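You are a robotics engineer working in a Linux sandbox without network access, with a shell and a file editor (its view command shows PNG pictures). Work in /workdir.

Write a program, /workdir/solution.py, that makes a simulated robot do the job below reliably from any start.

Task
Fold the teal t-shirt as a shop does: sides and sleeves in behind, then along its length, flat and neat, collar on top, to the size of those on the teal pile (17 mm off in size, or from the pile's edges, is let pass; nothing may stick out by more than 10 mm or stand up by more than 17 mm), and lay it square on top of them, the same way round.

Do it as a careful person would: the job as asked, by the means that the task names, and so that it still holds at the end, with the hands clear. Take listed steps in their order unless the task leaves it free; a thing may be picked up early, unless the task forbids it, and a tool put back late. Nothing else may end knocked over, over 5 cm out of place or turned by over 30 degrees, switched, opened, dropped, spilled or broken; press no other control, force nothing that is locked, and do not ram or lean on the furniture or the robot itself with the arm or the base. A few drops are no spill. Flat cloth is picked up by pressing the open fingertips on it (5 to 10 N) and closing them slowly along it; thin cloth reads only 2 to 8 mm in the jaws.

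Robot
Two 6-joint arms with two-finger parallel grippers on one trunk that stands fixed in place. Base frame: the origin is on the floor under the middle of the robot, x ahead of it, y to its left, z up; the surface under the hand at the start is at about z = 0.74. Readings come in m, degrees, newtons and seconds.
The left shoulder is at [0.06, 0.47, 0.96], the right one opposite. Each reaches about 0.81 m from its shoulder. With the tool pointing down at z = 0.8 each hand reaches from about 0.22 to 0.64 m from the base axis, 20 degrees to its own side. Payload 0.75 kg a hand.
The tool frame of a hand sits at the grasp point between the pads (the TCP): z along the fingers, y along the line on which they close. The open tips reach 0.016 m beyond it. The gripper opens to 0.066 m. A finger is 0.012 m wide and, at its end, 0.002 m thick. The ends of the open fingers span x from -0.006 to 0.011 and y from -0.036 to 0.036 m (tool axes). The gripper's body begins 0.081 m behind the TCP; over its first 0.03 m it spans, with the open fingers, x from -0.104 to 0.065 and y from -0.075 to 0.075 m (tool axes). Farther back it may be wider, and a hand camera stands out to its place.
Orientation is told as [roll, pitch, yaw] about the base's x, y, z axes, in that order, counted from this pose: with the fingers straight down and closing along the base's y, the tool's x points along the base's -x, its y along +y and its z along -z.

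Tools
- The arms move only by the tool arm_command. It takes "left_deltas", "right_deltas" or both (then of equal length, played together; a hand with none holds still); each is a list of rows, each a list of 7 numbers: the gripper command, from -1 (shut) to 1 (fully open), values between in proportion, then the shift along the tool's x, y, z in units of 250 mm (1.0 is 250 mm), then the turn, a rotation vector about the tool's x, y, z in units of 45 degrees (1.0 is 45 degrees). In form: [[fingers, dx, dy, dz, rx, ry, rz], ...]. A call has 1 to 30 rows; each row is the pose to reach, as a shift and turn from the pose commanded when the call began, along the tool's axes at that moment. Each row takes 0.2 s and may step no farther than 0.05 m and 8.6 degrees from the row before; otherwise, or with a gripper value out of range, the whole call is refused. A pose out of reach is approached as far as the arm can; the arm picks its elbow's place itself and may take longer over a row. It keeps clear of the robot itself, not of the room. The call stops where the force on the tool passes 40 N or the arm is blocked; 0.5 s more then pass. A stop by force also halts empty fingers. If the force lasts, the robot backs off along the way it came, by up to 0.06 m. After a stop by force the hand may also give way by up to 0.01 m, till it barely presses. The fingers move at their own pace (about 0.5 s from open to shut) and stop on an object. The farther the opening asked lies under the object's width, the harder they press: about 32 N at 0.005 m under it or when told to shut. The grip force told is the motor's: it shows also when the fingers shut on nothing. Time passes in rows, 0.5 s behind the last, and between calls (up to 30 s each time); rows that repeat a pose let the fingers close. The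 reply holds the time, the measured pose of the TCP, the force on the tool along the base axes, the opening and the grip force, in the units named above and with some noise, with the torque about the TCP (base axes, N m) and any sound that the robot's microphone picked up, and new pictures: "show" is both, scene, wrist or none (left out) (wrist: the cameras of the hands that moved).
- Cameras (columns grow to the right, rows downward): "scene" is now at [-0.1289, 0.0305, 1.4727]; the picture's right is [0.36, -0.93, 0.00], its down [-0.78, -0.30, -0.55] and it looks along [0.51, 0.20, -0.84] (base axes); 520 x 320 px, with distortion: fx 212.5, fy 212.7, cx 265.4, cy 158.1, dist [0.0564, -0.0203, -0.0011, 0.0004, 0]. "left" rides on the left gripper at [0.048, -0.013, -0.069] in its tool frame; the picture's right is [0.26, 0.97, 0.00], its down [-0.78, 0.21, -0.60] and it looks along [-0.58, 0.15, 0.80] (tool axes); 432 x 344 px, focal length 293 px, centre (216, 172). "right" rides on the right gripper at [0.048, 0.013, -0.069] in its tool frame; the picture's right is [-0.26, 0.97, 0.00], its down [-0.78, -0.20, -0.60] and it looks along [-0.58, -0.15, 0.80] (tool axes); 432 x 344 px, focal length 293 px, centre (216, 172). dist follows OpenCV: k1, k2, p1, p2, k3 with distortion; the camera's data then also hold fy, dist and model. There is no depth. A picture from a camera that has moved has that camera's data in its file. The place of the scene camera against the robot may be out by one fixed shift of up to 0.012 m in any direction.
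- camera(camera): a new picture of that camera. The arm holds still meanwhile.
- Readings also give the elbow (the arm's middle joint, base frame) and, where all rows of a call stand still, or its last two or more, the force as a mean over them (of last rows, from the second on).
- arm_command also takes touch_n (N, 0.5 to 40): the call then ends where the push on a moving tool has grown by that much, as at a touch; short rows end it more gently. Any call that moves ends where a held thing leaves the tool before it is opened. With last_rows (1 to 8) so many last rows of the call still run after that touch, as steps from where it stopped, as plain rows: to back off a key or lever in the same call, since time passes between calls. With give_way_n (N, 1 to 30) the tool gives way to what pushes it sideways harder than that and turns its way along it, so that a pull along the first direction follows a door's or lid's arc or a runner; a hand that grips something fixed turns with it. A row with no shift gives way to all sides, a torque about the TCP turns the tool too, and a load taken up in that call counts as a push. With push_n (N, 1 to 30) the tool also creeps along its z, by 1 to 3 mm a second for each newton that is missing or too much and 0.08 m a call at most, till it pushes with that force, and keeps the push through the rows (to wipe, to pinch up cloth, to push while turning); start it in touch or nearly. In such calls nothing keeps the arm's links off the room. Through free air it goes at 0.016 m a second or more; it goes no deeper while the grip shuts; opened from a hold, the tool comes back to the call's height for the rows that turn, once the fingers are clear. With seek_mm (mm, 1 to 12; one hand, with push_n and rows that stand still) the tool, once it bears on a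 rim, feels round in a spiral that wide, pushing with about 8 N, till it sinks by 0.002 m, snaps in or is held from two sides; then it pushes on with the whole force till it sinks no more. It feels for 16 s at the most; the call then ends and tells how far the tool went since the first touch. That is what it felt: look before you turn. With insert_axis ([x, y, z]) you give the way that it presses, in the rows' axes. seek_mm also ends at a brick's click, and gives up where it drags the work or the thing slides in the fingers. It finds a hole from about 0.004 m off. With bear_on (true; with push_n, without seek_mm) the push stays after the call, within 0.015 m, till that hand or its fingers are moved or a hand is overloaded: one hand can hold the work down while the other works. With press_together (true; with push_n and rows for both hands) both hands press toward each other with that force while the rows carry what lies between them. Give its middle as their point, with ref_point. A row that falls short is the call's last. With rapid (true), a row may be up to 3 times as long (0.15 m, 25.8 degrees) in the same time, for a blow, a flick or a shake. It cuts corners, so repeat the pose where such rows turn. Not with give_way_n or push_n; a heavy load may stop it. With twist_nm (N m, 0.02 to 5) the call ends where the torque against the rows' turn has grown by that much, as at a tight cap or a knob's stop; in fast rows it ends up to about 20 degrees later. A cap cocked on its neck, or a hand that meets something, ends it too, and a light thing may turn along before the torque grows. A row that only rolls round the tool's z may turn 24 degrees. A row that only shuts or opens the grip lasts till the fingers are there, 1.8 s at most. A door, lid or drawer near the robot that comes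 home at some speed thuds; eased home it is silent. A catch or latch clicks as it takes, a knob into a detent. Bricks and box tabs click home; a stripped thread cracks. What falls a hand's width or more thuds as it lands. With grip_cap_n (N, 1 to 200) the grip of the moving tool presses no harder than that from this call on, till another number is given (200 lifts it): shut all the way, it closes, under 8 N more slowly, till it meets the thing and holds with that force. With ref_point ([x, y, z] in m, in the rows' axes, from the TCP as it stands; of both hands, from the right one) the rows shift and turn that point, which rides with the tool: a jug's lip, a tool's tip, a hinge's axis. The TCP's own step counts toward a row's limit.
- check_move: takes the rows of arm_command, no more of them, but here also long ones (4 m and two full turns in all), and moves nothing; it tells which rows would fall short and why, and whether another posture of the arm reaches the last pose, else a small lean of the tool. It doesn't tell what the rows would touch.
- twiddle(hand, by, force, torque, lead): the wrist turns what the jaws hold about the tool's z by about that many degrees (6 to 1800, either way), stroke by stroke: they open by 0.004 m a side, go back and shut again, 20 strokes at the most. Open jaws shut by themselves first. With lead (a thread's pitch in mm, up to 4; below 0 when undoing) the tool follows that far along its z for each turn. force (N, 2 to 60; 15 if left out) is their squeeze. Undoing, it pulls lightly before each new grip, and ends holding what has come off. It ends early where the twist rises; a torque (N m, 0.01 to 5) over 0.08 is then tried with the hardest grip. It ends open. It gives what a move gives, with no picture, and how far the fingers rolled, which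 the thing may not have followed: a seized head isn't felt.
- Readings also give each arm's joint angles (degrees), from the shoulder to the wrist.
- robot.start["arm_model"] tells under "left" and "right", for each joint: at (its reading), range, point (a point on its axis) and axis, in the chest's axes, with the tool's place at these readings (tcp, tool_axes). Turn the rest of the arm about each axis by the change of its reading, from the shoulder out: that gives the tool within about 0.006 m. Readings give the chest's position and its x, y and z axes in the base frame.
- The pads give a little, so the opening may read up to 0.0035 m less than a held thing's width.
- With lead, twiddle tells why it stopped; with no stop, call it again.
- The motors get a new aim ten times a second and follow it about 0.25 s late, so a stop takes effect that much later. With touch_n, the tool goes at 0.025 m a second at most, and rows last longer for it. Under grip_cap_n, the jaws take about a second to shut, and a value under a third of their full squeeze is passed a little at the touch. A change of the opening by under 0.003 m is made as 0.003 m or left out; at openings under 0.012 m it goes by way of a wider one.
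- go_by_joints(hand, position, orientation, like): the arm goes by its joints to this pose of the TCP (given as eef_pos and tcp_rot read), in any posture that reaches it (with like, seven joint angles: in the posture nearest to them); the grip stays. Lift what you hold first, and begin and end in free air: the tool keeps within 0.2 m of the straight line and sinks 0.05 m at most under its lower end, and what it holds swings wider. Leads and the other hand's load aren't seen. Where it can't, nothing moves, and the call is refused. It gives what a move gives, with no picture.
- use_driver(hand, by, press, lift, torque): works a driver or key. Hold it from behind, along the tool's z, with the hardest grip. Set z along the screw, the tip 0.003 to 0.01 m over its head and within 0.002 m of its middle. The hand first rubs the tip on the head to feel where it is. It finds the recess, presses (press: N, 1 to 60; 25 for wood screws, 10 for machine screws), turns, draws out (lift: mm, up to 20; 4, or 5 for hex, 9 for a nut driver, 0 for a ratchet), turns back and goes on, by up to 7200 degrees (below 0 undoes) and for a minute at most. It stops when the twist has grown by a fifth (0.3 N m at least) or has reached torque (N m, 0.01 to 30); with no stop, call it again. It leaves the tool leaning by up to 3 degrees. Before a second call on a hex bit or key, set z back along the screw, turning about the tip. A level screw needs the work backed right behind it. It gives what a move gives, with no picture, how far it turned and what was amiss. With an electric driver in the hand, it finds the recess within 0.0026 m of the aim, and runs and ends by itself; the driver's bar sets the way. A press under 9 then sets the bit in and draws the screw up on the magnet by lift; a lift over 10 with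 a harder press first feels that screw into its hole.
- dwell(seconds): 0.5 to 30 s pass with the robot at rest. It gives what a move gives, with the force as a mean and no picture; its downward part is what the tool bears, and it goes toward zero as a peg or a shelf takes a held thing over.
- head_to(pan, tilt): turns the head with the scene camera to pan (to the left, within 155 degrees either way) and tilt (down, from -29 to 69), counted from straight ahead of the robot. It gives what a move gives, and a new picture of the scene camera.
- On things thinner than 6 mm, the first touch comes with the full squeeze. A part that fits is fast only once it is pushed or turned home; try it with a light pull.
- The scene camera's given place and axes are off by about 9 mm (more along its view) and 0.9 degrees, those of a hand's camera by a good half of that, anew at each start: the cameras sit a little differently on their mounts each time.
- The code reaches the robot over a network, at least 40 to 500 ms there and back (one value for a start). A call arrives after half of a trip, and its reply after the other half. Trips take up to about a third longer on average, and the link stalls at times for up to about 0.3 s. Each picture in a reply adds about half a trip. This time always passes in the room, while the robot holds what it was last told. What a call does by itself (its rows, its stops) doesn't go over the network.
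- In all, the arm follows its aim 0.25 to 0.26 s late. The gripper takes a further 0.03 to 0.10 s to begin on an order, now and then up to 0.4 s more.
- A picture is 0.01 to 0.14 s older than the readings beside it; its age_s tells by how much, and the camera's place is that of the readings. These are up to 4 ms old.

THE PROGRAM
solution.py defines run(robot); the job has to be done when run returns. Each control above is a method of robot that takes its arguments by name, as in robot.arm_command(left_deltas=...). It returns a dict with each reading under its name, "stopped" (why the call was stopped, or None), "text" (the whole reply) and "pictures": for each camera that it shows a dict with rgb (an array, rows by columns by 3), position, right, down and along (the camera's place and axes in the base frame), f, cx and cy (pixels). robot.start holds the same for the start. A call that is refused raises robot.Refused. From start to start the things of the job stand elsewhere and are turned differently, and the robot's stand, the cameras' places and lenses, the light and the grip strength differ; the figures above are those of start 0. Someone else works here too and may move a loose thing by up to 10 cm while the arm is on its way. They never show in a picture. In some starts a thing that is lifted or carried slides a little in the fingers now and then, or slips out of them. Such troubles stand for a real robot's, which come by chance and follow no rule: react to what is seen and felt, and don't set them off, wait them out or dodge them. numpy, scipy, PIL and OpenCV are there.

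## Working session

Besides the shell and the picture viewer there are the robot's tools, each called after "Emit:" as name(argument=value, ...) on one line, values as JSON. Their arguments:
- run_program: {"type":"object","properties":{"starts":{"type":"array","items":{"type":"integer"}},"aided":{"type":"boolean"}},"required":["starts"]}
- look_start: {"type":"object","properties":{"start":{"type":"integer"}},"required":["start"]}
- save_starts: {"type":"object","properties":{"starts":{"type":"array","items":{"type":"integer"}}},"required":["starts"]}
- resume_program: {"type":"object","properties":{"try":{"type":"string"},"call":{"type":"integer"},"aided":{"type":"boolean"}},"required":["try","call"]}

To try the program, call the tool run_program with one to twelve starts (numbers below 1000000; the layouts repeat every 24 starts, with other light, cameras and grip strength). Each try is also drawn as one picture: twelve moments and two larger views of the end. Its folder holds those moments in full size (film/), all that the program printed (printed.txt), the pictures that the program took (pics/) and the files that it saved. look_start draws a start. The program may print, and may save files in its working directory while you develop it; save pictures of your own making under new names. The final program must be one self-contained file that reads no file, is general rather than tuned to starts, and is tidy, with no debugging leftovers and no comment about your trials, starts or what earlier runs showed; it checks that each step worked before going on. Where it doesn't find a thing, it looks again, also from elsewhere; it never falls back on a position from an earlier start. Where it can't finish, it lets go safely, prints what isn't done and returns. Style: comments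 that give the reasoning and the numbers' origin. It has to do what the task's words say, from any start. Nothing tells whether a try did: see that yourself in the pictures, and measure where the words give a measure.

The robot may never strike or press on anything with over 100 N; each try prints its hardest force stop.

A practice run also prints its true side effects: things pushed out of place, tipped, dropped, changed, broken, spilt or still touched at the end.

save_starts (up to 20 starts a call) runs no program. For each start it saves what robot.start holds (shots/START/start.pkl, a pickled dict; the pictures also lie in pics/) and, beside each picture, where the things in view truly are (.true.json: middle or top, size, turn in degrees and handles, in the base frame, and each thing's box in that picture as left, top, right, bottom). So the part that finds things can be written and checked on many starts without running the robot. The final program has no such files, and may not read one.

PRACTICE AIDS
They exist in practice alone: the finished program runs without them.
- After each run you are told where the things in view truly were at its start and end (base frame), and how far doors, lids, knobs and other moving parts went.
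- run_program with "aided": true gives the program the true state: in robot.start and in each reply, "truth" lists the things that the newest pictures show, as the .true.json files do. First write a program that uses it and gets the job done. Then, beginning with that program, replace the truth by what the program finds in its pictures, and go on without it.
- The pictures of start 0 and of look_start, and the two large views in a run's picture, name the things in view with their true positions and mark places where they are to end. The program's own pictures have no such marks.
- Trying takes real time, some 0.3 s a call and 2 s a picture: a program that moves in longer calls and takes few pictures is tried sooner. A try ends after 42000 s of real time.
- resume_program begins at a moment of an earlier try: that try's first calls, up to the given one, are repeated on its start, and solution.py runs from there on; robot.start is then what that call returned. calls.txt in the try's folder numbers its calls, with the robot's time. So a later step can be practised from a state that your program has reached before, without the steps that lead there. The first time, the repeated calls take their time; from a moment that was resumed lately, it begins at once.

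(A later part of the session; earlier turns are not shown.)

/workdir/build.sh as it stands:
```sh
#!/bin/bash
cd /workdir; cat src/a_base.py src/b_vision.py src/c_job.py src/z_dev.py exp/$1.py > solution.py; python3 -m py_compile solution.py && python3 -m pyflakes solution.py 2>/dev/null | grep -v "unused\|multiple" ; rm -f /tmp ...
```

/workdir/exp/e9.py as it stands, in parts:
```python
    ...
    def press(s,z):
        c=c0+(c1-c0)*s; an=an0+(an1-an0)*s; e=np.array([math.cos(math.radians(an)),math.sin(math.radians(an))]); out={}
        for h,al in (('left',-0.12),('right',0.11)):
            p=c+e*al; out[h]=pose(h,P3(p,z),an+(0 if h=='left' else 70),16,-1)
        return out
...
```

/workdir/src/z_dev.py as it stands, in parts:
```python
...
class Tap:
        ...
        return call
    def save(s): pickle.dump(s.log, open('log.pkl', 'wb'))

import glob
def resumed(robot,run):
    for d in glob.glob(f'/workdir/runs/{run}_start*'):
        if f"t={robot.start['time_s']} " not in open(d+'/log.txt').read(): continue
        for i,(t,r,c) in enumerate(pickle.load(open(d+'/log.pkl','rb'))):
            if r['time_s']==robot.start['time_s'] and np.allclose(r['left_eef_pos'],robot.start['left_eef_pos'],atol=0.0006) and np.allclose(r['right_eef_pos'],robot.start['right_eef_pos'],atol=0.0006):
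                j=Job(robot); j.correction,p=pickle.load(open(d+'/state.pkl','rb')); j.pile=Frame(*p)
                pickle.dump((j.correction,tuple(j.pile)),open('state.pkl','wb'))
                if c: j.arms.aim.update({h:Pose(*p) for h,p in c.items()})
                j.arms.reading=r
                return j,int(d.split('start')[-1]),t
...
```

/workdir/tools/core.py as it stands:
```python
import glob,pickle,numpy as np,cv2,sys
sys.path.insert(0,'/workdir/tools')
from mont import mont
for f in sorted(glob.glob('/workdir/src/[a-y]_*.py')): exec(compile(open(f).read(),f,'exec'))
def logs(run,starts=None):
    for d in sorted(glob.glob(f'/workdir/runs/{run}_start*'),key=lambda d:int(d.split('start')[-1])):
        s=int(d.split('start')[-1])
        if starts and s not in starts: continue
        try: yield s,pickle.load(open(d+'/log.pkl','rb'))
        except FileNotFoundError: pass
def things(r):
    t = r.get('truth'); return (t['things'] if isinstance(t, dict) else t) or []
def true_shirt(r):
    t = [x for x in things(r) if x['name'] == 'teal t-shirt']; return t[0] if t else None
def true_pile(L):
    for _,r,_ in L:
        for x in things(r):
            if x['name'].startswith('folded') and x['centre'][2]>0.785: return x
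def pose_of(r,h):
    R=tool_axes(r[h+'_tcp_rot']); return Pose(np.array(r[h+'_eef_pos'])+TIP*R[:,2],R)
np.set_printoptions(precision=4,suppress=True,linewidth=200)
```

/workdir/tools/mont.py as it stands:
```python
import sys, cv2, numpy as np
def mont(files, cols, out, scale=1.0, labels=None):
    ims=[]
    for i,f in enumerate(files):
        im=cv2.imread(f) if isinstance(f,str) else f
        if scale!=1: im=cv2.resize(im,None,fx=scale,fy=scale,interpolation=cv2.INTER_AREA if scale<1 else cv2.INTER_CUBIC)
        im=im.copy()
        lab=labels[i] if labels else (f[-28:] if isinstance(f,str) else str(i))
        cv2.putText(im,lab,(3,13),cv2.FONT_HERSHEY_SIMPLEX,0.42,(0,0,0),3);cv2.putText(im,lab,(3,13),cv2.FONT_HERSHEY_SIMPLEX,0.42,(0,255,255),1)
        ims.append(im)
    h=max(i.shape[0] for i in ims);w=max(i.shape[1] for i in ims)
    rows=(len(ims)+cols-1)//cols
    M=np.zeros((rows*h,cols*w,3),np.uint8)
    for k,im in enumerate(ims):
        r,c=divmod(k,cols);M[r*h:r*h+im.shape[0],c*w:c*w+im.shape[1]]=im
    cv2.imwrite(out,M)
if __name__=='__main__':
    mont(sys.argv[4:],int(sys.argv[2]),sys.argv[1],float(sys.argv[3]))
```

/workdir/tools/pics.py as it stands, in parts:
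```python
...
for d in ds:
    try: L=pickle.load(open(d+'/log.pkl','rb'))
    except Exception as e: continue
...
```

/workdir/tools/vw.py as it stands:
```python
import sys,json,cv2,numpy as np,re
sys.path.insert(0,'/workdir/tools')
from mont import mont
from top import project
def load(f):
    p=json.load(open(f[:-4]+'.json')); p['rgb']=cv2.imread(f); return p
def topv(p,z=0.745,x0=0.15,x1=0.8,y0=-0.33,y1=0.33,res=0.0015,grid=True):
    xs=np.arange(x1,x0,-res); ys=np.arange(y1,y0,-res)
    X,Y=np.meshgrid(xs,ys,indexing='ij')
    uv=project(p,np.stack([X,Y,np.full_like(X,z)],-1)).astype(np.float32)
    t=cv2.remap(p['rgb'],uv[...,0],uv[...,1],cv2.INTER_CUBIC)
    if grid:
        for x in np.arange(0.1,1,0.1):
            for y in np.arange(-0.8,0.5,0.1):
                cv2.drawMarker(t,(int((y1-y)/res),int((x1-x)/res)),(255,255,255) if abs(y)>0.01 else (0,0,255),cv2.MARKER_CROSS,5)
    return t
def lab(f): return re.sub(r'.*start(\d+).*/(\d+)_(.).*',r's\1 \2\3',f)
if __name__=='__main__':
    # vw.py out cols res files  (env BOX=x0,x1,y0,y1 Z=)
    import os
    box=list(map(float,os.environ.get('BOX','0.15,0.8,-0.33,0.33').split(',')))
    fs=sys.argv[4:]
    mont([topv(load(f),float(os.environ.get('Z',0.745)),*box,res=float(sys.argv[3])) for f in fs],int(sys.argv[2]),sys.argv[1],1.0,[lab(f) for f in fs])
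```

```bash
cd /workdir && ls runs/089_start279 && grep -n -A3 "return_pile" runs/089_start279/log.txt | cut -c1-260 | head -120; df -h /workdir | tail -1; nproc
```

```text
calls.txt
film.png
home.pkl
log.txt
printed.txt
solution.py
state.pkl
418:[106] give_up.return_pile.push_pile.press right t=375.0 real=4483  
419-     right tip [0.3735, -0.0445, 0.7465] [5.0, -20.0, -89.9] err [-1, -1, -4] F [-0.4, -0.9, 1.6] gap 0.0659  
420-     shirt [[0.47, -0.148, 0.807], [0.469, -0.259, 0.807], [0.457, -0.148, 0.819], [0.41, -0.247, 0.812]] [0.496, -0.182, 0.803] 0.833
421:[107] give_up.return_pile.push_pile.press! right t=381.9 real=4597  
422-     right tip [0.379, -0.2874, 0.7473] [-0.3, -26.2, -87.9] err [-4, 7, -4] F [0.9, 3.8, 2.6] gap 0.0659  
423-     shirt [[0.478, -0.353, 0.807], [0.468, -0.464, 0.807], [0.464, -0.352, 0.819], [0.41, -0.447, 0.812]] [0.501, -0.388, 0.803] 0.833
424:[108] give_up.return_pile.push_pile.press! right t=383.8 real=4659  
425-     right tip [0.3794, -0.3217, 0.7475] [-0.5, -26.2, -87.8] err [-5, 7, -3] F [1.6, 2.2, 0.9] gap 0.0659  
426-     shirt [[0.478, -0.387, 0.807], [0.468, -0.498, 0.807], [0.465, -0.386, 0.819], [0.41, -0.481, 0.812]] [0.501, -0.423, 0.803] 0.833
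427:[109] give_up.return_pile.push_pile.press.stand_back right t=389.4 real=4730  
428-     right tip [0.3204, -0.3589, 1.0727] [2.3, -25.1, -6.1] err [2, -2, 6] F [0.4, 0.3, 0.5] gap 0.0659  
429-     shirt [[0.479, -0.389, 0.807], [0.467, -0.499, 0.807], [0.465, -0.388, 0.819], [0.41, -0.482, 0.812]] [0.501, -0.424, 0.803] 0.833
430:[110] give_up.return_pile.push_pile.press.stand_back right t=391.0 real=4732  
431-     right tip [0.2986, -0.4564, 1.1181] [0.3, -24.4, 19.6] err [-1, -6, -2] F [-0.9, 0.7, -1.6] gap 0.0659  
432-     shirt [[0.479, -0.389, 0.807], [0.467, -0.499, 0.807], [0.465, -0.388, 0.819], [0.41, -0.482, 0.812]] [0.501, -0.424, 0.803] 0.833
433-  > folded -> F(0.402,-0.416,-4.0)
--
435:[111] give_up.return_pile.push_pile.press right t=400.2 real=4743  
436-     right tip [0.3934, -0.2756, 0.7581] [0.2, -25.4, -92.9] err [1, -2, 7] F [0.6, 0.4, 0.7] gap 0.0659  
437-     shirt [[0.479, -0.389, 0.807], [0.467, -0.499, 0.807], [0.465, -0.388, 0.819], [0.41, -0.482, 0.812]] [0.501, -0.424, 0.803] 0.833
438:[112] give_up.return_pile.push_pile.press! right t=407.2 real=4919  
439-     right tip [0.3806, -0.5143, 0.7472] [-0.1, -25.3, -93.1] err [1, -2, -4] F [2.4, 1.3, 0.0] gap 0.0659  
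440-     shirt [[0.466, -0.591, 0.807], [0.444, -0.699, 0.807], [0.453, -0.588, 0.819], [0.388, -0.676, 0.812]] [0.485, -0.628, 0.803] 0.833
441:[113] give_up.return_pile.push_pile.press! right t=409.2 real=4971  
442-     right tip [0.3789, -0.5596, 0.7471] [0.0, -25.2, -93.1] err [2, -1, -4] F [1.7, 1.2, 1.3] gap 0.0659  
443-     shirt [[0.462, -0.636, 0.807], [0.439, -0.745, 0.807], [0.448, -0.634, 0.819], [0.384, -0.721, 0.812]] [0.48, -0.673, 0.803] 0.833
444:[114] give_up.return_pile.push_pile.press.stand_back right t=414.8 real=5011  
445-     right tip [0.3242, -0.4044, 1.0552] [-1.1, -25.4, -12.1] err [-4, -4, 1] F [1.2, 0.6, 0.9] gap 0.0659  
446-     shirt [[0.462, -0.636, 0.807], [0.439, -0.745, 0.807], [0.448, -0.634, 0.819], [0.384, -0.722, 0.812]] [0.48, -0.673, 0.803] 0.833
447:[115] give_up.return_pile.push_pile.press.stand_back right t=416.6 real=5013  
448-     right tip [0.294, -0.4524, 1.1146] [-0.4, -24.2, 19.7] err [-6, -2, -5] F [0.1, -0.3, -0.8] gap 0.0659  
449-     shirt [[0.462, -0.636, 0.807], [0.439, -0.745, 0.807], [0.448, -0.634, 0.819], [0.384, -0.722, 0.812]] [0.48, -0.673, 0.803] 0.833
450-  > folded -> F(0.381,-0.653,-10.6)
--
452:[116] give_up.return_pile.push_pile.press right t=421.7 real=5018  
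453-     right tip [0.2988, -0.7747, 0.7534] [-0.5, -26.2, 80.5] err [1, 3, 2] F [0.0, -1.4, 0.4] gap 0.0659  
454-     shirt [[0.462, -0.636, 0.807], [0.439, -0.745, 0.807], [0.448, -0.634, 0.819], [0.384, -0.722, 0.812]] [0.48, -0.673, 0.803] 0.833
455:[117] give_up.return_pile.push_pile.press! right t=428.7 real=5124  
456-     right tip [0.3321, -0.5524, 0.7455] [0.3, -26.1, 40.8] err [-1, 3, -5] F [0.1, -2.4, -1.7] gap 0.0659  
457-     shirt [[0.521, -0.597, 0.807], [0.429, -0.659, 0.807], [0.513, -0.586, 0.819], [0.405, -0.604, 0.812]] [0.508, -0.637, 0.803] 0.833
458:[118] give_up.return_pile.push_pile.press.stand_back right t=434.3 real=5130  
459-     right tip [0.293, -0.443, 1.111] [-0.2, -24.2, 20.7] err [-7, 7, -9] F [0.3, 0.0, -1.5] gap 0.0659  
460-     shirt [[0.521, -0.597, 0.807], [0.429, -0.659, 0.807], [0.513, -0.586, 0.819], [0.405, -0.604, 0.812]] [0.508, -0.637, 0.803] 0.833
461-  > folded -> F(0.446,-0.555,-53.1)
--
463:[119] give_up.return_pile.push_pile.press right t=439.4 real=5135  
464-     right tip [0.3066, -0.4383, 0.7557] [0.5, -19.0, -52.5] err [-3, -2, 5] F [0.6, -0.1, 1.0] gap 0.0659  
465-     shirt [[0.521, -0.597, 0.807], [0.429, -0.659, 0.807], [0.513, -0.586, 0.819], [0.405, -0.604, 0.812]] [0.508, -0.637, 0.803] 0.833
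466:[120] give_up.return_pile.push_pile.press! right t=443.1 real=5138 stopped in row 14 (right hand): the force on the tool passed its limit at 50 N (the readings are from after the stop); the commanded pose is now the measured one 
467-     right tip [0.3194, -0.4631, 0.7438] [-0.1, -18.1, -52.0] err [-119, 159, -7] F [-6.4, 3.6, 11.8] gap 0.0659  
468-     shirt [[0.521, -0.597, 0.807], [0.429, -0.659, 0.807], [0.513, -0.586, 0.819], [0.405, -0.604, 0.812]] [0.508, -0.637, 0.803] 0.833
469:[121] give_up.return_pile.push_pile.press.stand_back right t=447.1 real=5142  
470-     right tip [0.2993, -0.4503, 1.1145] [0.0, -24.2, 20.8] err [-1, 0, -5] F [-1.5, 0.5, -1.2] gap 0.0659  
471-     shirt [[0.521, -0.597, 0.807], [0.429, -0.659, 0.807], [0.513, -0.586, 0.819], [0.405, -0.604, 0.812]] [0.508, -0.637, 0.803] 0.833
472-  > folded -> F(0.446,-0.554,-53.0)
--
474:[122] give_up.return_pile.push_pile.press right t=452.2 real=5147  
475-     right tip [0.3102, -0.4376, 0.7513] [0.4, -18.5, -51.8] err [1, -1, 0] F [0.5, -0.3, 0.7] gap 0.0659  
476-     shirt [[0.521, -0.597, 0.807], [0.429, -0.659, 0.807], [0.513, -0.586, 0.819], [0.405, -0.604, 0.812]] [0.508, -0.637, 0.803] 0.833
477:[123] give_up.return_pile.push_pile.press! right t=458.5 real=5197 stopped in row 27 (right hand): the force on the tool passed its limit at 49 N (the readings are from after the stop); the commanded pose is now the measured one 
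478-     right tip [0.3902, -0.5699, 0.7433] [-0.5, -15.2, -32.2] err [-49, 52, -8] F [-4.3, 3.2, 9.6] gap 0.0659  
479-     shirt [[0.603, -0.638, 0.807], [0.529, -0.721, 0.807], [0.592, -0.629, 0.819], [0.492, -0.673, 0.812]] [0.6, -0.68, 0.803] 0.833
480:[124] give_up.return_pile.push_pile.press.stand_back right t=462.1 real=5205  
481-     right tip [0.2937, -0.4523, 1.1075] [-0.6, -24.3, 20.2] err [-6, -2, -12] F [-1.3, -0.1, -1.9] gap 0.0659  
482-     shirt [[0.603, -0.638, 0.807], [0.529, -0.721, 0.807], [0.592, -0.629, 0.819], [0.492, -0.673, 0.812]] [0.6, -0.68, 0.803] 0.833
483-  > folded -> F(0.519,-0.612,-39.4)
--
485:[125] give_up.return_pile.push_pile.press right t=466.3 real=5209  
486-     right tip [0.3592, -0.537, 0.7571] [0.0, -19.3, -38.0] err [5, -2, 6] F [0.8, -0.2, 0.6] gap 0.0659  
487-     shirt [[0.603, -0.638, 0.807], [0.529, -0.721, 0.807], [0.592, -0.629, 0.819], [0.492, -0.673, 0.812]] [0.6, -0.68, 0.803] 0.833
488:[126] give_up.return_pile.push_pile.press! right t=470.6 real=5222 stopped in row 16 (right hand): the force on the tool passed its limit at 52 N (the readings are from after the stop); the commanded pose is now the measured one 
489-     right tip [0.3945, -0.5679, 0.7435] [-1.1, -17.3, -33.9] err [-47, 58, -7] F [-0.6, 2.0, 6.4] gap 0.0659  
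490-     shirt [[0.605, -0.639, 0.807], [0.532, -0.723, 0.807], [0.595, -0.63, 0.819], [0.495, -0.675, 0.812]] [0.603, -0.681, 0.803] 0.833
491:[127] give_up.return_pile.push_pile.press.stand_back right t=474.2 real=5228  
492-     right tip [0.297, -0.4545, 1.1131] [0.0, -24.3, 19.9] err [-3, -4, -7] F [-0.8, -0.5, -1.1] gap 0.0659  
493-     shirt [[0.605, -0.639, 0.807], [0.532, -0.723, 0.807], [0.595, -0.63, 0.819], [0.495, -0.675, 0.812]] [0.603, -0.681, 0.803] 0.833
494-  > folded -> F(0.521,-0.615,-39.2)
--
496:[128] give_up.return_pile.push_pile.press right t=480.2 real=5233  
497-     right tip [0.593, -0.4888, 0.7514] [5.2, -22.3, -129.6] err [-2, 4, 0] F [0.1, -0.2, 1.3] gap 0.0659  
498-     shirt [[0.605, -0.639, 0.807], [0.532, -0.723, 0.807], [0.595, -0.63, 0.819], [0.495, -0.675, 0.812]] [0.603, -0.681, 0.803] 0.833
499:[129] give_up.return_pile.push_pile.press! right t=484.6 real=5254  
500-     right tip [0.5363, -0.5549, 0.7498] [-0.4, -26.0, -127.5] err [0, 12, -1] F [4.1, 1.0, 1.6] gap 0.0659  
501-     shirt [[0.581, -0.675, 0.807], [0.502, -0.754, 0.807], [0.571, -0.666, 0.819], [0.468, -0.704, 0.812]] [0.576, -0.716, 0.803] 0.833
502:[130] give_up.return_pile.push_pile.press.stand_back right t=490.3 real=5286  
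503-     right tip [0.349, -0.4588, 1.0837] [0.6, -26.0, -4.9] err [-2, 0, 2] F [0.5, 0.0, 0.9] gap 0.0659  
504-     shirt [[0.58, -0.676, 0.807], [0.502, -0.754, 0.807], [0.57, -0.666, 0.819], [0.468, -0.705, 0.812]] [0.575, -0.717, 0.803] 0.833
505:[131] give_up.return_pile.push_pile.press.stand_back right t=491.9 real=5287  
506-     right tip [0.2962, -0.4524, 1.1164] [-0.3, -24.4, 20.0] err [-4, -2, -4] F [0.0, 1.2, -0.6] gap 0.0659  
507-     shirt [[0.58, -0.676, 0.807], [0.502, -0.754, 0.807], [0.57, -0.666, 0.819], [0.468, -0.705, 0.812]] [0.575, -0.717, 0.803] 0.833
508-  > folded -> F(0.498,-0.645,-42.5)
--
510:[132] give_up.return_pile.push_pile.press right t=496.7 real=5292  
511-     right tip [0.3413, -0.5627, 0.7577] [0.3, -19.2, -41.8] err [2, -6, 7] F [-0.1, 0.1, 0.5] gap 0.0659  
512-     shirt [[0.58, -0.676, 0.807], [0.502, -0.754, 0.807], [0.57, -0.666, 0.819], [0.468, -0.705, 0.812]] [0.575, -0.717, 0.803] 0.833
513:[133] give_up.return_pile.push_pile.press! right t=501.1 real=5312 stopped in row 18 (right hand): the force on the tool passed its limit at 57 N (the readings are from after the stop); the commanded pose is now the measured one 
514-     right tip [0.3823, -0.6101, 0.7433] [-0.6, -16.2, -35.3] err [-41, 44, -8] F [-1.6, 4.2, 8.6] gap 0.0659  
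515-     shirt [[0.596, -0.681, 0.807], [0.521, -0.763, 0.807], [0.586, -0.672, 0.819], [0.485, -0.715, 0.812]] [0.593, -0.722, 0.803] 0.833
516:[134] give_up.return_pile.push_pile.press.stand_back right t=504.7 real=5319  
517-     right tip [0.2904, -0.4474, 1.1098] [-0.4, -24.2, 20.0] err [-10, 3, -10] F [-0.7, 0.3, -1.3] gap 0.0659  
518-     shirt [[0.596, -0.681, 0.807], [0.521, -0.763, 0.807], [0.586, -0.672, 0.819], [0.485, -0.715, 0.812]] [0.593, -0.722, 0.803] 0.833
519-  > folded -> F(0.512,-0.654,-40.1)
--
521:[135] give_up.return_pile.push_pile.press right t=508.8 real=5323  
522-     right tip [0.3783, -0.5408, 0.7565] [0.1, -18.9, -39.3] err [2, -1, 5] F [0.6, -0.4, 0.1] gap 0.0659  
523-     shirt [[0.596, -0.681, 0.807], [0.521, -0.763, 0.807], [0.586, -0.672, 0.819], [0.485, -0.715, 0.812]] [0.593, -0.722, 0.803] 0.833
524:[136] give_up.return_pile.push_pile.press! right t=512.1 real=5326 stopped in row 12 (right hand): the force on the tool passed its limit at 46 N (the readings are from after the stop); the commanded pose is now the measured one 
525-     right tip [0.3797, -0.5428, 0.7437] [-0.9, -17.3, -39.1] err [-70, 57, -7] F [-4.4, 4.9, 11.7] gap 0.0659  
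526-     shirt [[0.596, -0.681, 0.807], [0.521, -0.763, 0.807], [0.586, -0.672, 0.819], [0.485, -0.715, 0.812]] [0.593, -0.722, 0.803] 0.833
527:[137] give_up.return_pile.push_pile.press.stand_back right t=516.0 real=5329  
528-     right tip [0.2917, -0.4481, 1.1098] [-0.5, -24.1, 20.6] err [-8, 2, -10] F [-0.5, 1.1, -1.4] gap 0.0659  
529-     shirt [[0.596, -0.681, 0.807], [0.521, -0.763, 0.807], [0.586, -0.672, 0.819], [0.485, -0.715, 0.812]] [0.593, -0.722, 0.803] 0.833
530-  > folded -> F(0.512,-0.654,-40.3)
531:MISHAP return_pile the pile is not back in its place
/dev/vda        252G  5.8G   76G   8% /
2
```

```bash
cd /workdir && cat > tools/c1.py <<'EOF'
import glob,re,sys,ast
for run in sys.argv[1:]:
  for d in sorted(glob.glob(f'/workdir/runs/{run}_start*')):
    try: L=open(d+'/log.txt').read().split('\n')
    except: continue
    out=[]
    for i,l in enumerate(L):
        m=re.match(r'\[(\d+)\] \S*push_pile\.press(!?) right',l)
        if m:
            n=re.match(r'\s+right tip (\[.*?\]) (\[.*?\]) err (\[.*?\]) F (\[.*?\])',L[i+1])
            tip,rot,err,F=[ast.literal_eval(x) for x in n.groups()]
            if not m.group(2): out.append(f'| p{-rot[1]:.0f} {1000*(tip[2]-0.74):.0f}')
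            else: out.append(f'>{1000*(tip[2]-0.74):.0f}(p{-rot[1]:.0f},{F[2]:.0f}N){"STOP" if "stopped" in l else ""}')
    print(d[-12:],' '.join(out))
EOF
python3 tools/c1.py 085 086 087 088 089
```

```text
085_start184 
086_start200 
086_start201 
086_start202 
086_start203 
086_start204 
086_start205 
086_start206 
086_start207 
086_start208 
086_start209 
086_start210 
086_start211 
087_start216 
087_start217 
087_start218 
087_start219 
087_start224 
087_start225 
087_start227 
087_start228 
087_start230 
087_start231 
087_start234 
087_start235 
088_start242 | p20 16 >7(p26,1N) >7(p26,2N) | p26 23 >7(p26,-0N)
088_start243 | p24 25 >6(p26,-0N) >6(p26,2N) | p26 24 >6(p26,-2N)
088_start245 | p23 17 >4(p26,2N) >5(p26,0N) | p26 25 >6(p26,-1N) | p25 25 >5(p26,-1N)
088_start248 | p20 17 >9(p27,2N) | p24 27 >7(p26,2N) | p25 27 >7(p26,-1N) | p25 22 >6(p26,-1N) | p26 22 >7(p26,0N) | p26 21 >5(p26,-2N) | p26 23 >7(p26,-2N)
088_start249 | p20 14 >5(p26,1N) >5(p26,3N) | p26 23 >5(p26,-2N) >5(p25,-1N) | p26 25 >8(p26,-1N) | p19 26 >21(p18,2N)
088_start251 | p18 14 >3(p26,3N) | p26 24 >3(p27,2N)
088_start252 
088_start253 | p23 16 >3(p26,-2N) | p26 28 >1(p26,3N) | p27 19 >8(p26,-0N) | p19 23 >2(p26,3N)
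088_start254 
088_start255 | p23 16 >7(p26,-0N) | p26 24 >9(p26,1N) >9(p25,2N) | p19 29 >25(p17,2N)
088_start256 
088_start257 | p25 14 >5(p27,-1N) | p25 31 >6(p26,-1N) | p26 26 >25(p25,1N) >25(p25,1N)
089_start264 | p27 7 >4(p26,3N) | p26 16 >4(p26,2N) | p26 12 >6(p26,-1N)
089_start265 | p26 8 >4(p26,3N) | p26 15 >4(p26,6N) >4(p26,4N)
089_start268 | p26 8 >3(p26,-1N) >3(p26,9N) | p26 11 >16(p26,3N)
089_start270 | p24 17 >8(p26,-0N) >8(p26,1N) | p19 14 >5(p18,0N)
089_start271 | p22 6 >5(p26,-0N) | p26 21 >5(p26,1N) | p26 20 >6(p26,0N) | p26 20 >6(p26,6N)
089_start276 | p23 7 >6(p26,3N) | p26 15 >7(p26,3N) | p26 15 >7(p26,3N) | p26 15 >6(p26,-1N)
089_start278 | p20 14 >4(p27,1N) >4(p26,1N) | p26 20 >4(p26,2N) | p26 14 >7(p26,0N) | p26 12 >4(p26,5N) | p27 15 >5(p27,0N) | p27 15 >4(p26,-1N) | p27 15 >5(p27,2N)
089_start279 | p20 7 >7(p26,3N) >8(p26,1N) | p25 18 >7(p25,0N) >7(p25,1N) | p26 13 >6(p26,-2N) | p19 16 >4(p18,12N)STOP | p18 11 >3(p15,10N)STOP | p19 17 >4(p17,6N)STOP | p22 11 >10(p26,2N) | p19 18 >3(p16,9N)STOP | p19 16 >4(p17,12N)STOP
089_start280 | p24 17 >5(p26,-1N) | p26 18 >4(p26,2N) | p26 12 >4(p26,3N)
089_start281 | p24 7 >5(p26,3N) | p26 13 >5(p26,-1N) | p26 20 >5(p26,2N) >5(p26,5N)
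089_start282 | p23 9 >3(p27,-0N) | p25 19 >3(p25,1N) >3(p25,4N)
089_start283 | p26 8 >2(p27,6N) | p26 13 >2(p26,3N)
```

```bash
cd /workdir && ls -lt exp | head -20; for f in q5 r2 u1 t3; do echo "--- $f"; cat exp/$f.py; done; cat tools/mc.py
```

```text
total 248
-rw-r--r-- 1 agent agent   225 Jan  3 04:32 p8.py
-rw-r--r-- 1 agent agent   982 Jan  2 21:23 p7.py
-rw-r--r-- 1 agent agent  1048 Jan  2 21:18 u1.py
-rw-r--r-- 1 agent agent  1667 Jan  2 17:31 p6.py
-rw-r--r-- 1 agent agent  1175 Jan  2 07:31 t3.py
-rw-r--r-- 1 agent agent   964 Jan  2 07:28 t2.py
-rw-r--r-- 1 agent agent  1538 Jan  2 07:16 t1.py
-rw-r--r-- 1 agent agent   828 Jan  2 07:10 q5.py
-rw-r--r-- 1 agent agent  1055 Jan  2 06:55 q4.py
-rw-r--r-- 1 agent agent   822 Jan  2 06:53 q3.py
-rw-r--r-- 1 agent agent   238 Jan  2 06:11 p5.py
-rw-r--r-- 1 agent agent   780 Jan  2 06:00 q2.py
-rw-r--r-- 1 agent agent   632 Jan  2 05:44 q1.py
-rw-r--r-- 1 agent agent  1361 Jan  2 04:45 p4.py
-rw-r--r-- 1 agent agent  3856 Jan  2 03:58 s1.py
-rw-r--r-- 1 agent agent  3674 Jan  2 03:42 r2.py
-rw-r--r-- 1 agent agent  3754 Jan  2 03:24 r1.py
-rw-r--r-- 1 agent agent  1843 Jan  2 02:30 p3.py
-rw-r--r-- 1 agent agent   831 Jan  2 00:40 p2.py
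--- q5
def job(robot):
    j=Job(robot); v=variant('q5'); say('variant',v)
    j.calibrate(); j.find_pile(); j.home=j.pile; slabs(j,'start')
    def S(): return sorted([x for x in things(j.arms.reading) if x['name'].startswith('fold')],key=lambda x:-x['centre'][2])
    def drag(goal,push):
        j.slide([j.pile,Frame(np.array(goal),j.pile.along)],PILE_HEIGHT+0.012,push,('right',))
        i=[i for i,(t,r,c) in enumerate(robot.log) if '!' in t][-1]; r=robot.log[i][1]; s=S()
        say('DRAG',push,r['right_contact_force'],s and np.round(1000*(np.array(s[0]['centre'][:2])-goal)),[np.round(1000*(np.array(x['centre'][:2])-s[0]['centre'][:2])).astype(int).tolist() for x in s[1:]])
        j.find_pile(np.array(goal))
    drag((0.42,-0.5),10)
    for push in (7,5,4,3,2,1):
        drag((0.40,-0.43),push); drag((0.42,-0.5),push)
--- r2
P=dict(span=0.285,span2=0.305,pull=0.025,nfold=0.08,nhem=0.088,fold=0.0725,hemfold=0.074,fsweep=0.03,bite=0.010,lat=0.014,lpitch=26,back=0.195,short=0.038,sweep=0.03,hemroll=7,end=0.013,out=0.225,lean=15,shoveh=0.011)
Q=dict(pitch=-15,slant=8,half=0.062,clear=0.008,opening=0.064,stack=0.014,cap=30,one=True,lean=20,sweep=0.03,push=7)
def own(j,tag,z0=0.74):
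    T=true_shirt(j.arms.reading); c=np.array(T['corners'])[:,:2]; n=np.array(T['neck'][:2]); far=c[np.argsort(-np.linalg.norm(c-n,axis=1))[:2]]
    f=Frame(n,unit(far.mean(0)-n))
    say('OWN',tag,*[f"{nm} {np.round(1000*np.r_[f.of(p),p[2]-z0]).astype(int)}" for nm,p in zip(('fhem','nhem','ncuff','fcuff'),T['own_corners'])],'neck',T['neck'],'top',round(1000*(T['top_z']-z0)),np.round(1000*f.of(c)).astype(int).tolist())
def flip(self,goal,base=0.0):
    arms=self.arms; hands=('right',) if Q['one'] else HANDS; half=0.0 if Q['one'] else Q['half']; pitch=0 if Q['one'] else Q['pitch']; slant=180 if Q['one'] else Q['slant']
    shirt,length,_=self.packet(STAGE.along)
    def holding(frame,along,half,height,lean,gap=None):
        return {h:reaching(h,over(frame.at(along,half*SIDE[h]),height),leaned(pitched(heading(frame.along)+(90-slant)*SIDE[h],pitch),direction(heading(frame.along)-(slant%180)*SIDE[h]),lean),gap=gap) for h in hands}
    end=shirt.moved(-length/2)
    arms.move(holding(end,0.03,half+0.05,0.2,0),holding(end,0.02,half+0.01,0.13,-10),holding(end,0.02,half+0.01,0.075,-15),show='wrist')
    rim={}
    for h in hands:
        pts=end.of(np.concatenate(self.view(h).patches(grid_round(end.at(0,half*SIDE[h]),0.06,0.001),0.005)))
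        rim[h]=pts[np.abs(pts[:,1]-half*SIDE[h])<0.009,0].min()
    say('RIM',rim)
    off={h:np.zeros(3) for h in hands}
    def roll(gap): return min(math.asin(min(1,Q['stack']/max(gap,1e-3))),math.radians(Q['cap']))
    reach=Q['opening']*math.cos(roll(Q['opening']))/2
    def pose(gap,height,wiggle=0):
        st={h:holding(end,rim[h]-Q['clear']+reach-0.002,half+wiggle,height+max(gap,0.007)*math.sin(roll(gap))/2,-math.degrees(roll(gap)),gap)[h] for h in hands}
        return {h:p._replace(tip=p.tip+off[h]) for h,p in st.items()}
    for z in (0.024,0.009):
        off={h:-0.9*(arms.tip(h)-arms.aim[h].tip) for h in hands}
        arms.move(pose(Q['opening'],z),show='wrist' if z<0.02 else 'none')
    arms.move(*[pose(Q['opening'],0.009)]*5,*[pose(Q['opening']*s,0.009,0.0006*(i%2==0)) for i,s in enumerate((0.8,0.62,0.46,0.3,0.15,0,0,0))],push_n=Q['push'],show='both')
    tips=[end.of(arms.tip(h)) for h in hands]; along=np.mean([t[0] for t in tips]); half=abs(tips[0][1]-tips[-1][1])/2+0.002*(half>0)
    self.way=[]
    self.carry(holding(end,along,half,0.07,-18),show='both'); own(self,'lifted')
    self.carry(holding(end,along+0.04,half,0.17,-10),holding(end,along+0.06,half,0.25,0),step=0.04,show='both'); own(self,'hang')
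    def at(a,height,lean): return holding(goal,a,half,base+height,lean)
    self.carry(at(-0.15,0.25,0),at(-0.15,0.19,0),at(-0.08,0.15,5),at(0.02,0.085,12),step=0.04,show='both')
    self.carry(self.against_trail(at(0.08,0.026,Q['lean'])),step=0.025,show='both'); own(self,'down')
    held=dict(arms.aim)
    self.stand_back(*({h:reaching(h,held[h].tip+np.append(goal.along*Q['sweep']*share,rise),held[h].axes,gap=gap) for h in hands}
        for share,rise,gap in ((0,0.001,0.016),(0.5,0.002,0.028),(1,0.004,None),(1,0.07,None),(1,0.14,None))))
    own(self,'laid',0.74+base)
def job(robot):
    global STAGE
    STAGE=Frame(np.array([0.47,0.04]),direction(0))
    j,s,t=resumed(robot,'066'); say('variant',s,P,Q)
    goal=Frame(np.array([0.42,-0.15]),direction(0))
    flip(j,goal); j.look_down(goal.moved(0,0,-90),0.02)
--- u1
def job(robot):
    j=Job(robot); a=j.arms; j.stand_back()
    def limit(hand,y,z,axes,tag):
        a.move({hand:Pose(np.array([0.36,y,0.74+z+0.03]),axes,0.025)})
        xs=np.arange(0.30,0.17,-0.005)
        rows=[a._row(a.aim[hand],Pose(np.array([x,y,0.74+z]),axes,0.025)) for x in xs]
        r=robot.r.check_move(**{hand+'_deltas':rows}); t=r['text']
        m=re.search(r'rows? (\d+)',t)
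        say('LIMIT',tag,hand,y,z,xs[int(m.group(1))-1] if m else None,t[:300].replace('\n',' '))
    for lean in (0,8,16):
        for y in (0.14,0.2,0.26): limit('left',y,0.02,leaned(pitched(-93),np.array([-1.,0]),lean),f'farfold{lean}')
    for z in (0.135,0.19): limit('left',0.16,z,pitched(-90),'near')
    for y in (-0.1,-0.14):
        for p in (14,6):
            b=bearing('left',(0.27,y)); limit('left',y,0.01,leaned(level('left',over((0.27,y),0.002),b,p),direction(-110),7),f'cuff{p}')
    j.stand_back()
    for z in (0.035,0.075):
        for lean in (0,-12): limit('right',-0.15,z,leaned(pitched(-80),np.array([-1.,0]),lean),f'near{lean}')
--- t3
def hanging(x, height, lean=0, hem_ahead=0.0, hem_lower=0.083, twist=0, span=0.285,y=0.01):
    half = math.sqrt(span ** 2 - hem_lower ** 2) / 2
    return {'left': reaching('left', over((x, y + half), height), pitched(twist - 75), lean),
            'right': reaching('right', over((x + hem_ahead, y - half), height - hem_lower), pitched(-60), lean)}
def job(robot):
    j,s,t=resumed(robot,'073'); v=variant('t3_%d'%s); say('variant',v)
    def rep(tag):
        T=true_shirt(j.arms.reading); d=lambda p,h:np.round(1000*(np.array(p)-j.arms.tip(h))).astype(int)
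        say('NECK',tag,d(T['neck'],'left'),'cuff',d(T['own_corners'][3],'left'),'hem',d(T['own_corners'][0],'right'))
    def go(tag,*st,**k): j.carry(*st,show='scene',**k); rep(tag)
    a,b,y,h=[(0.04,0.065,0.03,0.5),(0.02,0.05,0.04,0.49),(0.04,0.04,0.02,0.5)][v]
    go('far',hanging(0.5,0.51,45,hem_lower=a),hanging(0.68, h, 60,hem_lower=a,y=y), hanging(0.68, h-0.04, 60,hem_lower=a,y=y), step=0.04)
    go('mid',hanging(0.48, 0.32, 25, 0.015, b, span=0.3,y=(y+0.01)/2), step=0.04)
    go('drawn',hanging(0.25, 0.19, 0, 0.025, 0.072, span=0.32), step=0.04)
    j.fold_near_side(); j.smooth(); j.half_folded()
exec(open('tools/core.py').read())
import time
from multiprocessing import Pool
homes=[(0.315,-0.501,19),(0.31,-0.45,30),(0.31,-0.6,30),(0.31,-0.5,-30),(0.31,-0.65,0),(0.33,-0.39,30),(0.33,-0.39,-30),(0.354,-0.387,8),(0.357,-0.589,-27),(0.396,-0.652,13),(0.398,-0.42,-30),(0.425,-0.649,-23),(0.474,-0.402,33),(0.55,-0.4,-30),(0.58,-0.625,-22),(0.58,-0.62,30),(0.58,-0.45,0)]
def sim(a):
    h,seed=a; rng=np.random.default_rng(seed); home=Frame(np.array(h[:2]),direction(h[2]))
    pile=BENCH.moved(*rng.normal(0,0.007,2),rng.normal(1,4)); n=0; j7=0; t=time.time()
    for _ in range(9):
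        st=way_home(pile,home)[1]
        if not st or pile.near(home,0.025,15): break
        s=st[0]; n+=1
        for g,c in ((0,CLEAR),(0,0),(s.length,0)):
            p=s.pusher(g,c); p=reaching('right',p.tip,p.axes); j7=max(j7,abs(twist('right',p)))
        e=rng.normal(-2 if s.side==-90 else 0,3.5)
        pile=s._replace(bend=s.bend+e/s.length,length=s.length+rng.normal(0,0.008)).end().moved(*rng.normal(0,0.005,2))
    return np.linalg.norm(pile.origin-home.origin),abs(pile.turn_to(home)),n,j7,time.time()-t
N=int(sys.argv[1]) if len(sys.argv)>1 else 8
with Pool(2) as P:
  for h in homes:
    R=np.array(P.map(sim,[(h,k) for k in range(N)]))
    print(h,'dist',np.round(1000*np.sort(R[:,0])[[N//2,-2,-1]]),'turn',np.round(np.sort(R[:,1])[[N//2,-2,-1]]),'n',R[:,2].mean(),R[:,2].max(),'j7',round(R[:,3].max()),'t',round(R[:,4].max(),1),flush=True)
```

```bash
cd /workdir && cp -r src src_old89 && python3 - <<'EOF'
import re
p='src/z_dev.py'; s=open(p).read()
s=s.replace("    def save(s): pickle.dump(s.log, open('log.pkl', 'wb'))\n",
'''    def save(s):
        def small(p): return dict(p, rgb=cv2.imencode('.jpg', np.asarray(p['rgb'], np.uint8), [cv2.IMWRITE_JPEG_QUALITY, 96, cv2.IMWRITE_JPEG_SAMPLING_FACTOR, cv2.IMWRITE_JPEG_SAMPLING_FACTOR_444])[1])
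        pickle.dump([(t, dict(r, pictures={k: small(p) for k, p in (r.get('pictures') or {}).items()}), c) for t, r, c in s.log], open('log.pkl', 'wb'))
def load_log(path):
    L = pickle.load(open(path, 'rb'))
    for _, r, _ in L:
        for p in (r.get('pictures') or {}).values():
            if np.ndim(p['rgb']) < 3: p['rgb'] = cv2.imdecode(p['rgb'], cv2.IMREAD_COLOR)
    return L
''')
s=s.replace("enumerate(pickle.load(open(d+'/log.pkl','rb')))","enumerate(load_log(d+'/log.pkl'))")
open(p,'w').write(s)
p='tools/core.py'; s=open(p).read()
s=s.replace("def logs(run","""def load_log(path):
    L = pickle.load(open(path, 'rb'))
    for _, r, _ in L:
        for p in (r.get('pictures') or {}).values():
            if np.ndim(p['rgb']) < 3: p['rgb'] = cv2.imdecode(p['rgb'], cv2.IMREAD_COLOR)
    return L
def logs(run""").replace("pickle.load(open(d+'/log.pkl','rb'))","load_log(d+'/log.pkl')")
open(p,'w').write(s)
EOF
python3 -c "import cv2; print(cv2.__version__, cv2.IMWRITE_JPEG_SAMPLING_FACTOR_444)"; cat tools/pics.py; ls runs/089_start268 runs/088_start255; find runs -name log.pkl | wc -l; find runs -name pics | wc -l; du -sh runs
```

```text
4.12.0 1118481
# pics.py out cols scale run cam tagregex[:k] [starts]   -> montage of pictures in log.pkl; cam 'top' = rectified scene
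import sys,pickle,re,glob,os,cv2,numpy as np
sys.path.insert(0,'/workdir/tools')
from mont import mont
from vw import topv
out,cols,scale,run=sys.argv[1],int(sys.argv[2]),float(sys.argv[3]),sys.argv[4]
specs=sys.argv[5].split(',')
ds=sorted(glob.glob(f'/workdir/runs/{run}_start*'),key=lambda d:int(d.split('start')[-1]))
if len(sys.argv)>6: ds=[f'/workdir/runs/{run}_start{s}' for s in sys.argv[6].split(',')]
box=list(map(float,os.environ.get('BOX','0.18,0.72,-0.29,0.29').split(',')))
crop=os.environ.get('CROP')
ims=[];labs=[]
for d in ds:
    try: L=pickle.load(open(d+'/log.pkl','rb'))
    except Exception as e: continue
    v=open(d+'/log.txt').readline().split()[1:2]
    for sp in specs:
        cam,tag,*k=sp.split(':')
        c={'top':'scene','s':'scene','l':'left','r':'right','tl':'left','tr':'right'}[cam]
        hits=[(t,r['pictures'][c]) for t,r,_ in L if re.search(tag,t) and c in (r.get('pictures') or {})]
        if k:
            try: hits=[hits[int(k[0])]]
            except IndexError: hits=[]
        if not hits and len(specs)>1 and ims: ims.append(np.zeros_like(ims[-1])); labs.append('')
        for t,p in hits:
            p=dict(p); p['rgb']=np.ascontiguousarray(p['rgb'][...,::-1])
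            if cam[0]=='t': im=topv(p,float(os.environ.get('Z',0.745)),*box,res=0.002/scale)
            else:
                im=p['rgb']
                if crop: x0,y0,x1,y1=map(int,crop.split(',')); im=im[y0:y1,x0:x1]
                im=cv2.resize(im,None,fx=scale,fy=scale,interpolation=cv2.INTER_AREA if scale<1 else cv2.INTER_CUBIC)
            ims.append(im); labs.append(f"s{d.split('start')[-1]} v{''.join(v)} {t}")
mont(ims,cols,out,1.0,labs)
runs/088_start255:
calls.txt
film.png
home.pkl
log.txt
printed.txt
solution.py
state.pkl

runs/089_start268:
calls.txt
film.png
home.pkl
log.txt
printed.txt
solution.py
state.pkl
219
0
4.0G	runs
```

```bash
cd /workdir && sed -i "s/try: L=pickle.load(open(d+'\/log.pkl','rb'))/try: L=load_log(d+'\/log.pkl')/; s/^from vw import topv/from vw import topv\ndef load_log(path):\n    L = pickle.load(open(path, 'rb'))\n    for _, r, _ in L:\n        for p in (r.get('pictures') or {}).values():\n            if np.ndim(p['rgb']) < 3: p['rgb'] = cv2.imdecode(p['rgb'], cv2.IMREAD_COLOR)\n    return L/" tools/pics.py; python3 -c "
import cv2; im=cv2.imread('runs/089_start268/film.png'); print(im.shape)"; cat tools/b2.py; cat tools/y7.py; cat tools/z5.py
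```

```text
(1000, 1280, 3)
exec(open('tools/y2.py').read().split("if __name__")[0])
import re
mm=lambda v:np.round(1000*np.asarray(v)).astype(int).tolist()
for run in sys.argv[1].split(','):
  for s,L in logs(run):
    corr=pickle.load(open(f'/workdir/runs/{run}_start{s}/state.pkl','rb'))[0]
    def lastk(p): 
        k=[i for i,(t,r,_) in enumerate(L) if re.search(p,t)]; return k[-1] if k else None
    if lastk('turn_onto_pile') is None or lastk(r'pat') is None: continue
    sm=[i for i,(t,r,_) in enumerate(L) if 'smooth.press.stand_back' in t and 'scene' in (r.get('pictures') or {})][-1]
    r=L[sm][1]; j=jobat(run,s,r); o=j.shirt(); f,l=j.body_frame(o)
    rim=f.rim(o,-1,[0.04,0.07,0.1,0.15,0.2])
    T=true_shirt(r); oc=np.array(T['own_corners']); ni=2+np.argmin(oc[2:,0]); fi=5-ni
    g=Frame(np.array(T['neck'][:2]),f.along)
    row=[mm([*g.of(oc[ni]),oc[ni][2]-TABLE])]
    downs=[i for i,(t,r,_) in enumerate(L) if 'look_down' in t and 'right' in (r.get('pictures') or {})]
    for name,i,h in (('stage',[i for i in downs if i>lastk(r'(^|\.)stage\.')][:1],0.015),('laid',[i for i in downs if i>lastk('turn_onto_pile')][:1],0.075)):
        if not i or (name=='stage' and 'from_above' in L[i[0]][0]): row.append(None); continue
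        i=i[0]
        V=View(L[i][1]['pictures']['right'],corr['right']); T=true_shirt(L[i][1]); c=np.array(T['corners'])[:,:2]; m=c.mean(0)
        g=Frame(m,unit(np.array(T['neck'][:2])-m))
        o=np.concatenate([o for o in V.patches(grid_round(m,0.27,0.001),h) if (np.abs(g.of(o.mean(0)))<(0.12,0.09)).all()])
        (l,ln),(r_,rn)=(edge(o,k*g.across,g.origin,0.08) for k in (1,-1)); g=Frame((l+r_)/2,-left_of(unit(ln-rn)))
        oc=np.array(T['own_corners']); sg=(1 if name=='laid' else -1); q=Frame(np.array(T['neck'][:2]),g.along).of(oc)*(-1,sg)
        row.append((name,mm(np.ptp(g.of(o)[:,1])),'near',mm(q[ni]),'far',mm(q[fi]),'hem',mm(q[:2,0])))
    print(run,s,'rim',mm(rim),*row)
exec(open('tools/y2.py').read().split("if __name__")[0])
mm=lambda v:np.round(1000*np.asarray(v)).astype(int)
ims=[];labs=[]
def draw(W,g,h,lab):
    u,v=np.meshgrid(np.arange(0.15,-0.15,-0.0008),np.arange(0.13,-0.13,-0.0008),indexing='ij'); G=g.origin+u[...,None]*g.along+v[...,None]*g.across
    im=np.ascontiguousarray(np.clip(W.colours(G,h)*1.2,0,255).astype(np.uint8)[...,::-1])
    for m,c in ((0,(0,255,255)),(0.01,(0,0,255))):
        cv2.rectangle(im,(round((0.13-0.0945-m)/0.0008),round((0.15-0.1145-m)/0.0008)),(round((0.13+0.0945+m)/0.0008),round((0.15+0.1145+m)/0.0008)),c,1)
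    ims.append(im); labs.append(lab)
mode=sys.argv[2] if len(sys.argv)>2 else 'last'
for run in sys.argv[1].split(','):
  for s,L in logs(run,list(map(int,sys.argv[3].split(','))) if len(sys.argv)>3 else None):
    corr=pickle.load(open(f'/workdir/runs/{run}_start{s}/state.pkl','rb'))[0]
    downs=[i for i,(t,r,_) in enumerate(L) if 'from_above' in t and 'right' in (r.get('pictures') or {})]
    g=None
    for n,i in enumerate(downs):
        V=View(L[i][1]['pictures']['right'],corr['right']); h=PILE_HEIGHT+(0.013 if n else 0)
        F=[x for x in folded_shirts(V,grid_round(BENCH.origin,0.2,0.001),h) if x[0].near(BENCH,0.1,25)]
        if not F: print(run,s,i,'NONE'); continue
        if g is None: g=F[0][0]
        o=F[0][1]; q=g.of(o); pl=np.arange(-0.1,0.101,0.025); T=true_shirt(L[i][1])
        print(run,s,i,'top',T and mm(T['top_z']-0.802),'size',mm(np.ptp(q,axis=0)),'mid',mm((q.min(0)+q.max(0))/2),'over',mm(np.max(np.abs(q)-(0.1145,0.0945))),'print',np.round(np.array(g.way_to(F[0][0]))*(1000,1000,1)),'L',mm(g.rim(o,1,pl)-0.0945),'R',mm(g.rim(o,-1,pl)-0.0945))
        if mode=='all' or (mode=='laid' and n) or i==downs[-1] or (mode=='ends' and n==1) or (mode=='pile' and n==0): draw(V,g,h,f'{run} {s}.{i}')
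mont(ims,min(6,len(ims)),'/tmp/a.png',1.0,labs)
exec(open('tools/y2.py').read().split("if __name__")[0])
import re
mm=lambda v:np.round(1000*np.asarray(v)).astype(int)
ims=[];labs=[]
for run in sys.argv[1].split(','):
  for s,L in logs(run,list(map(int,sys.argv[2].split(','))) if len(sys.argv)>2 else None):
    corr=pickle.load(open(f'/workdir/runs/{run}_start{s}/state.pkl','rb'))[0]
    downs=[i for i,(t,r,_) in enumerate(L) if 'look_down' in t and 'right' in (r.get('pictures') or {})]
    def lastk(p): 
        k=[i for i,(t,r,_) in enumerate(L) if re.search(p,t)]; return k[-1] if k else None
    def after(p):
        k=lastk(p); k=[i for i in downs if k and i>k]; return k[0] if k else None
    if after('turn_onto_pile') is None: continue
    for name,i,h,cam in (('strip',lastk('fold_far_side'),0.01,'scene'),('fold',lastk('fold_length'),0.015,'scene'),('stage',after(r'(^|\.)stage\.'),0.015,'right'),('laid',after('turn_onto_pile'),0.075,'right')):
        if i is None or (name=='stage' and 'from_above' in L[i][0]): continue
        V=View(L[i][1]['pictures'][cam],corr[cam]); T=true_shirt(L[i][1]); c=np.array(T['corners'])[:,:2]; m=c.mean(0)
        up=unit(np.array(T['neck'][:2])-m); g=Frame(m,up)
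        o=np.concatenate([o for o in V.patches(grid_round(m,0.27,0.001),h) if (np.abs(g.of(o.mean(0)))<(0.12,0.09)).all()])
        if name=='strip': g=g.moved(0.1)
        (l,ln),(r_,rn)=(edge(o,k*g.across,g.origin,0.08) for k in (1,-1)); g=Frame((l+r_)/2,-left_of(unit(ln-rn)))
        g=g.moved(g.of(o)[:,0].max()); pl=-np.arange(0.04,0.39 if name=='strip' else 0.23,0.03)
        a,b=g.rim(o,1,pl),g.rim(o,-1,pl)
        if name!='laid': a,b=b,a
        oc=np.array(T['own_corners']); sg=(1 if name=='laid' else -1); q=Frame(np.array(T['neck'][:2]),g.along).of(oc)*(1,sg)
        print(s,f'{name:5s}','len',round(1000*np.ptp(g.of(o)[:,0])),'W',mm(a+b)[:7],'hems',mm(q[:2]).tolist(),'cuffs',mm(q[2:]).tolist())
        u,v=np.meshgrid(np.arange(0.02,-0.27,-0.0012),np.arange(0.125,-0.125,-0.0012)*sg,indexing='ij'); G=g.origin+u[...,None]*g.along+v[...,None]*g.across
        im=np.ascontiguousarray(np.clip(V.colours(G,h)*1.3,0,255).astype(np.uint8)[...,::-1]); cv2.rectangle(im,(25,17),(183,208),(0,255,255),1); ims.append(im); labs.append(f'{s} {name} {round(1000*(T["top_z"]-(0.802 if name=="laid" else 0.74)))}')
mont(ims,min(8,len(ims)),'/tmp/a.png',1.0,labs)
```

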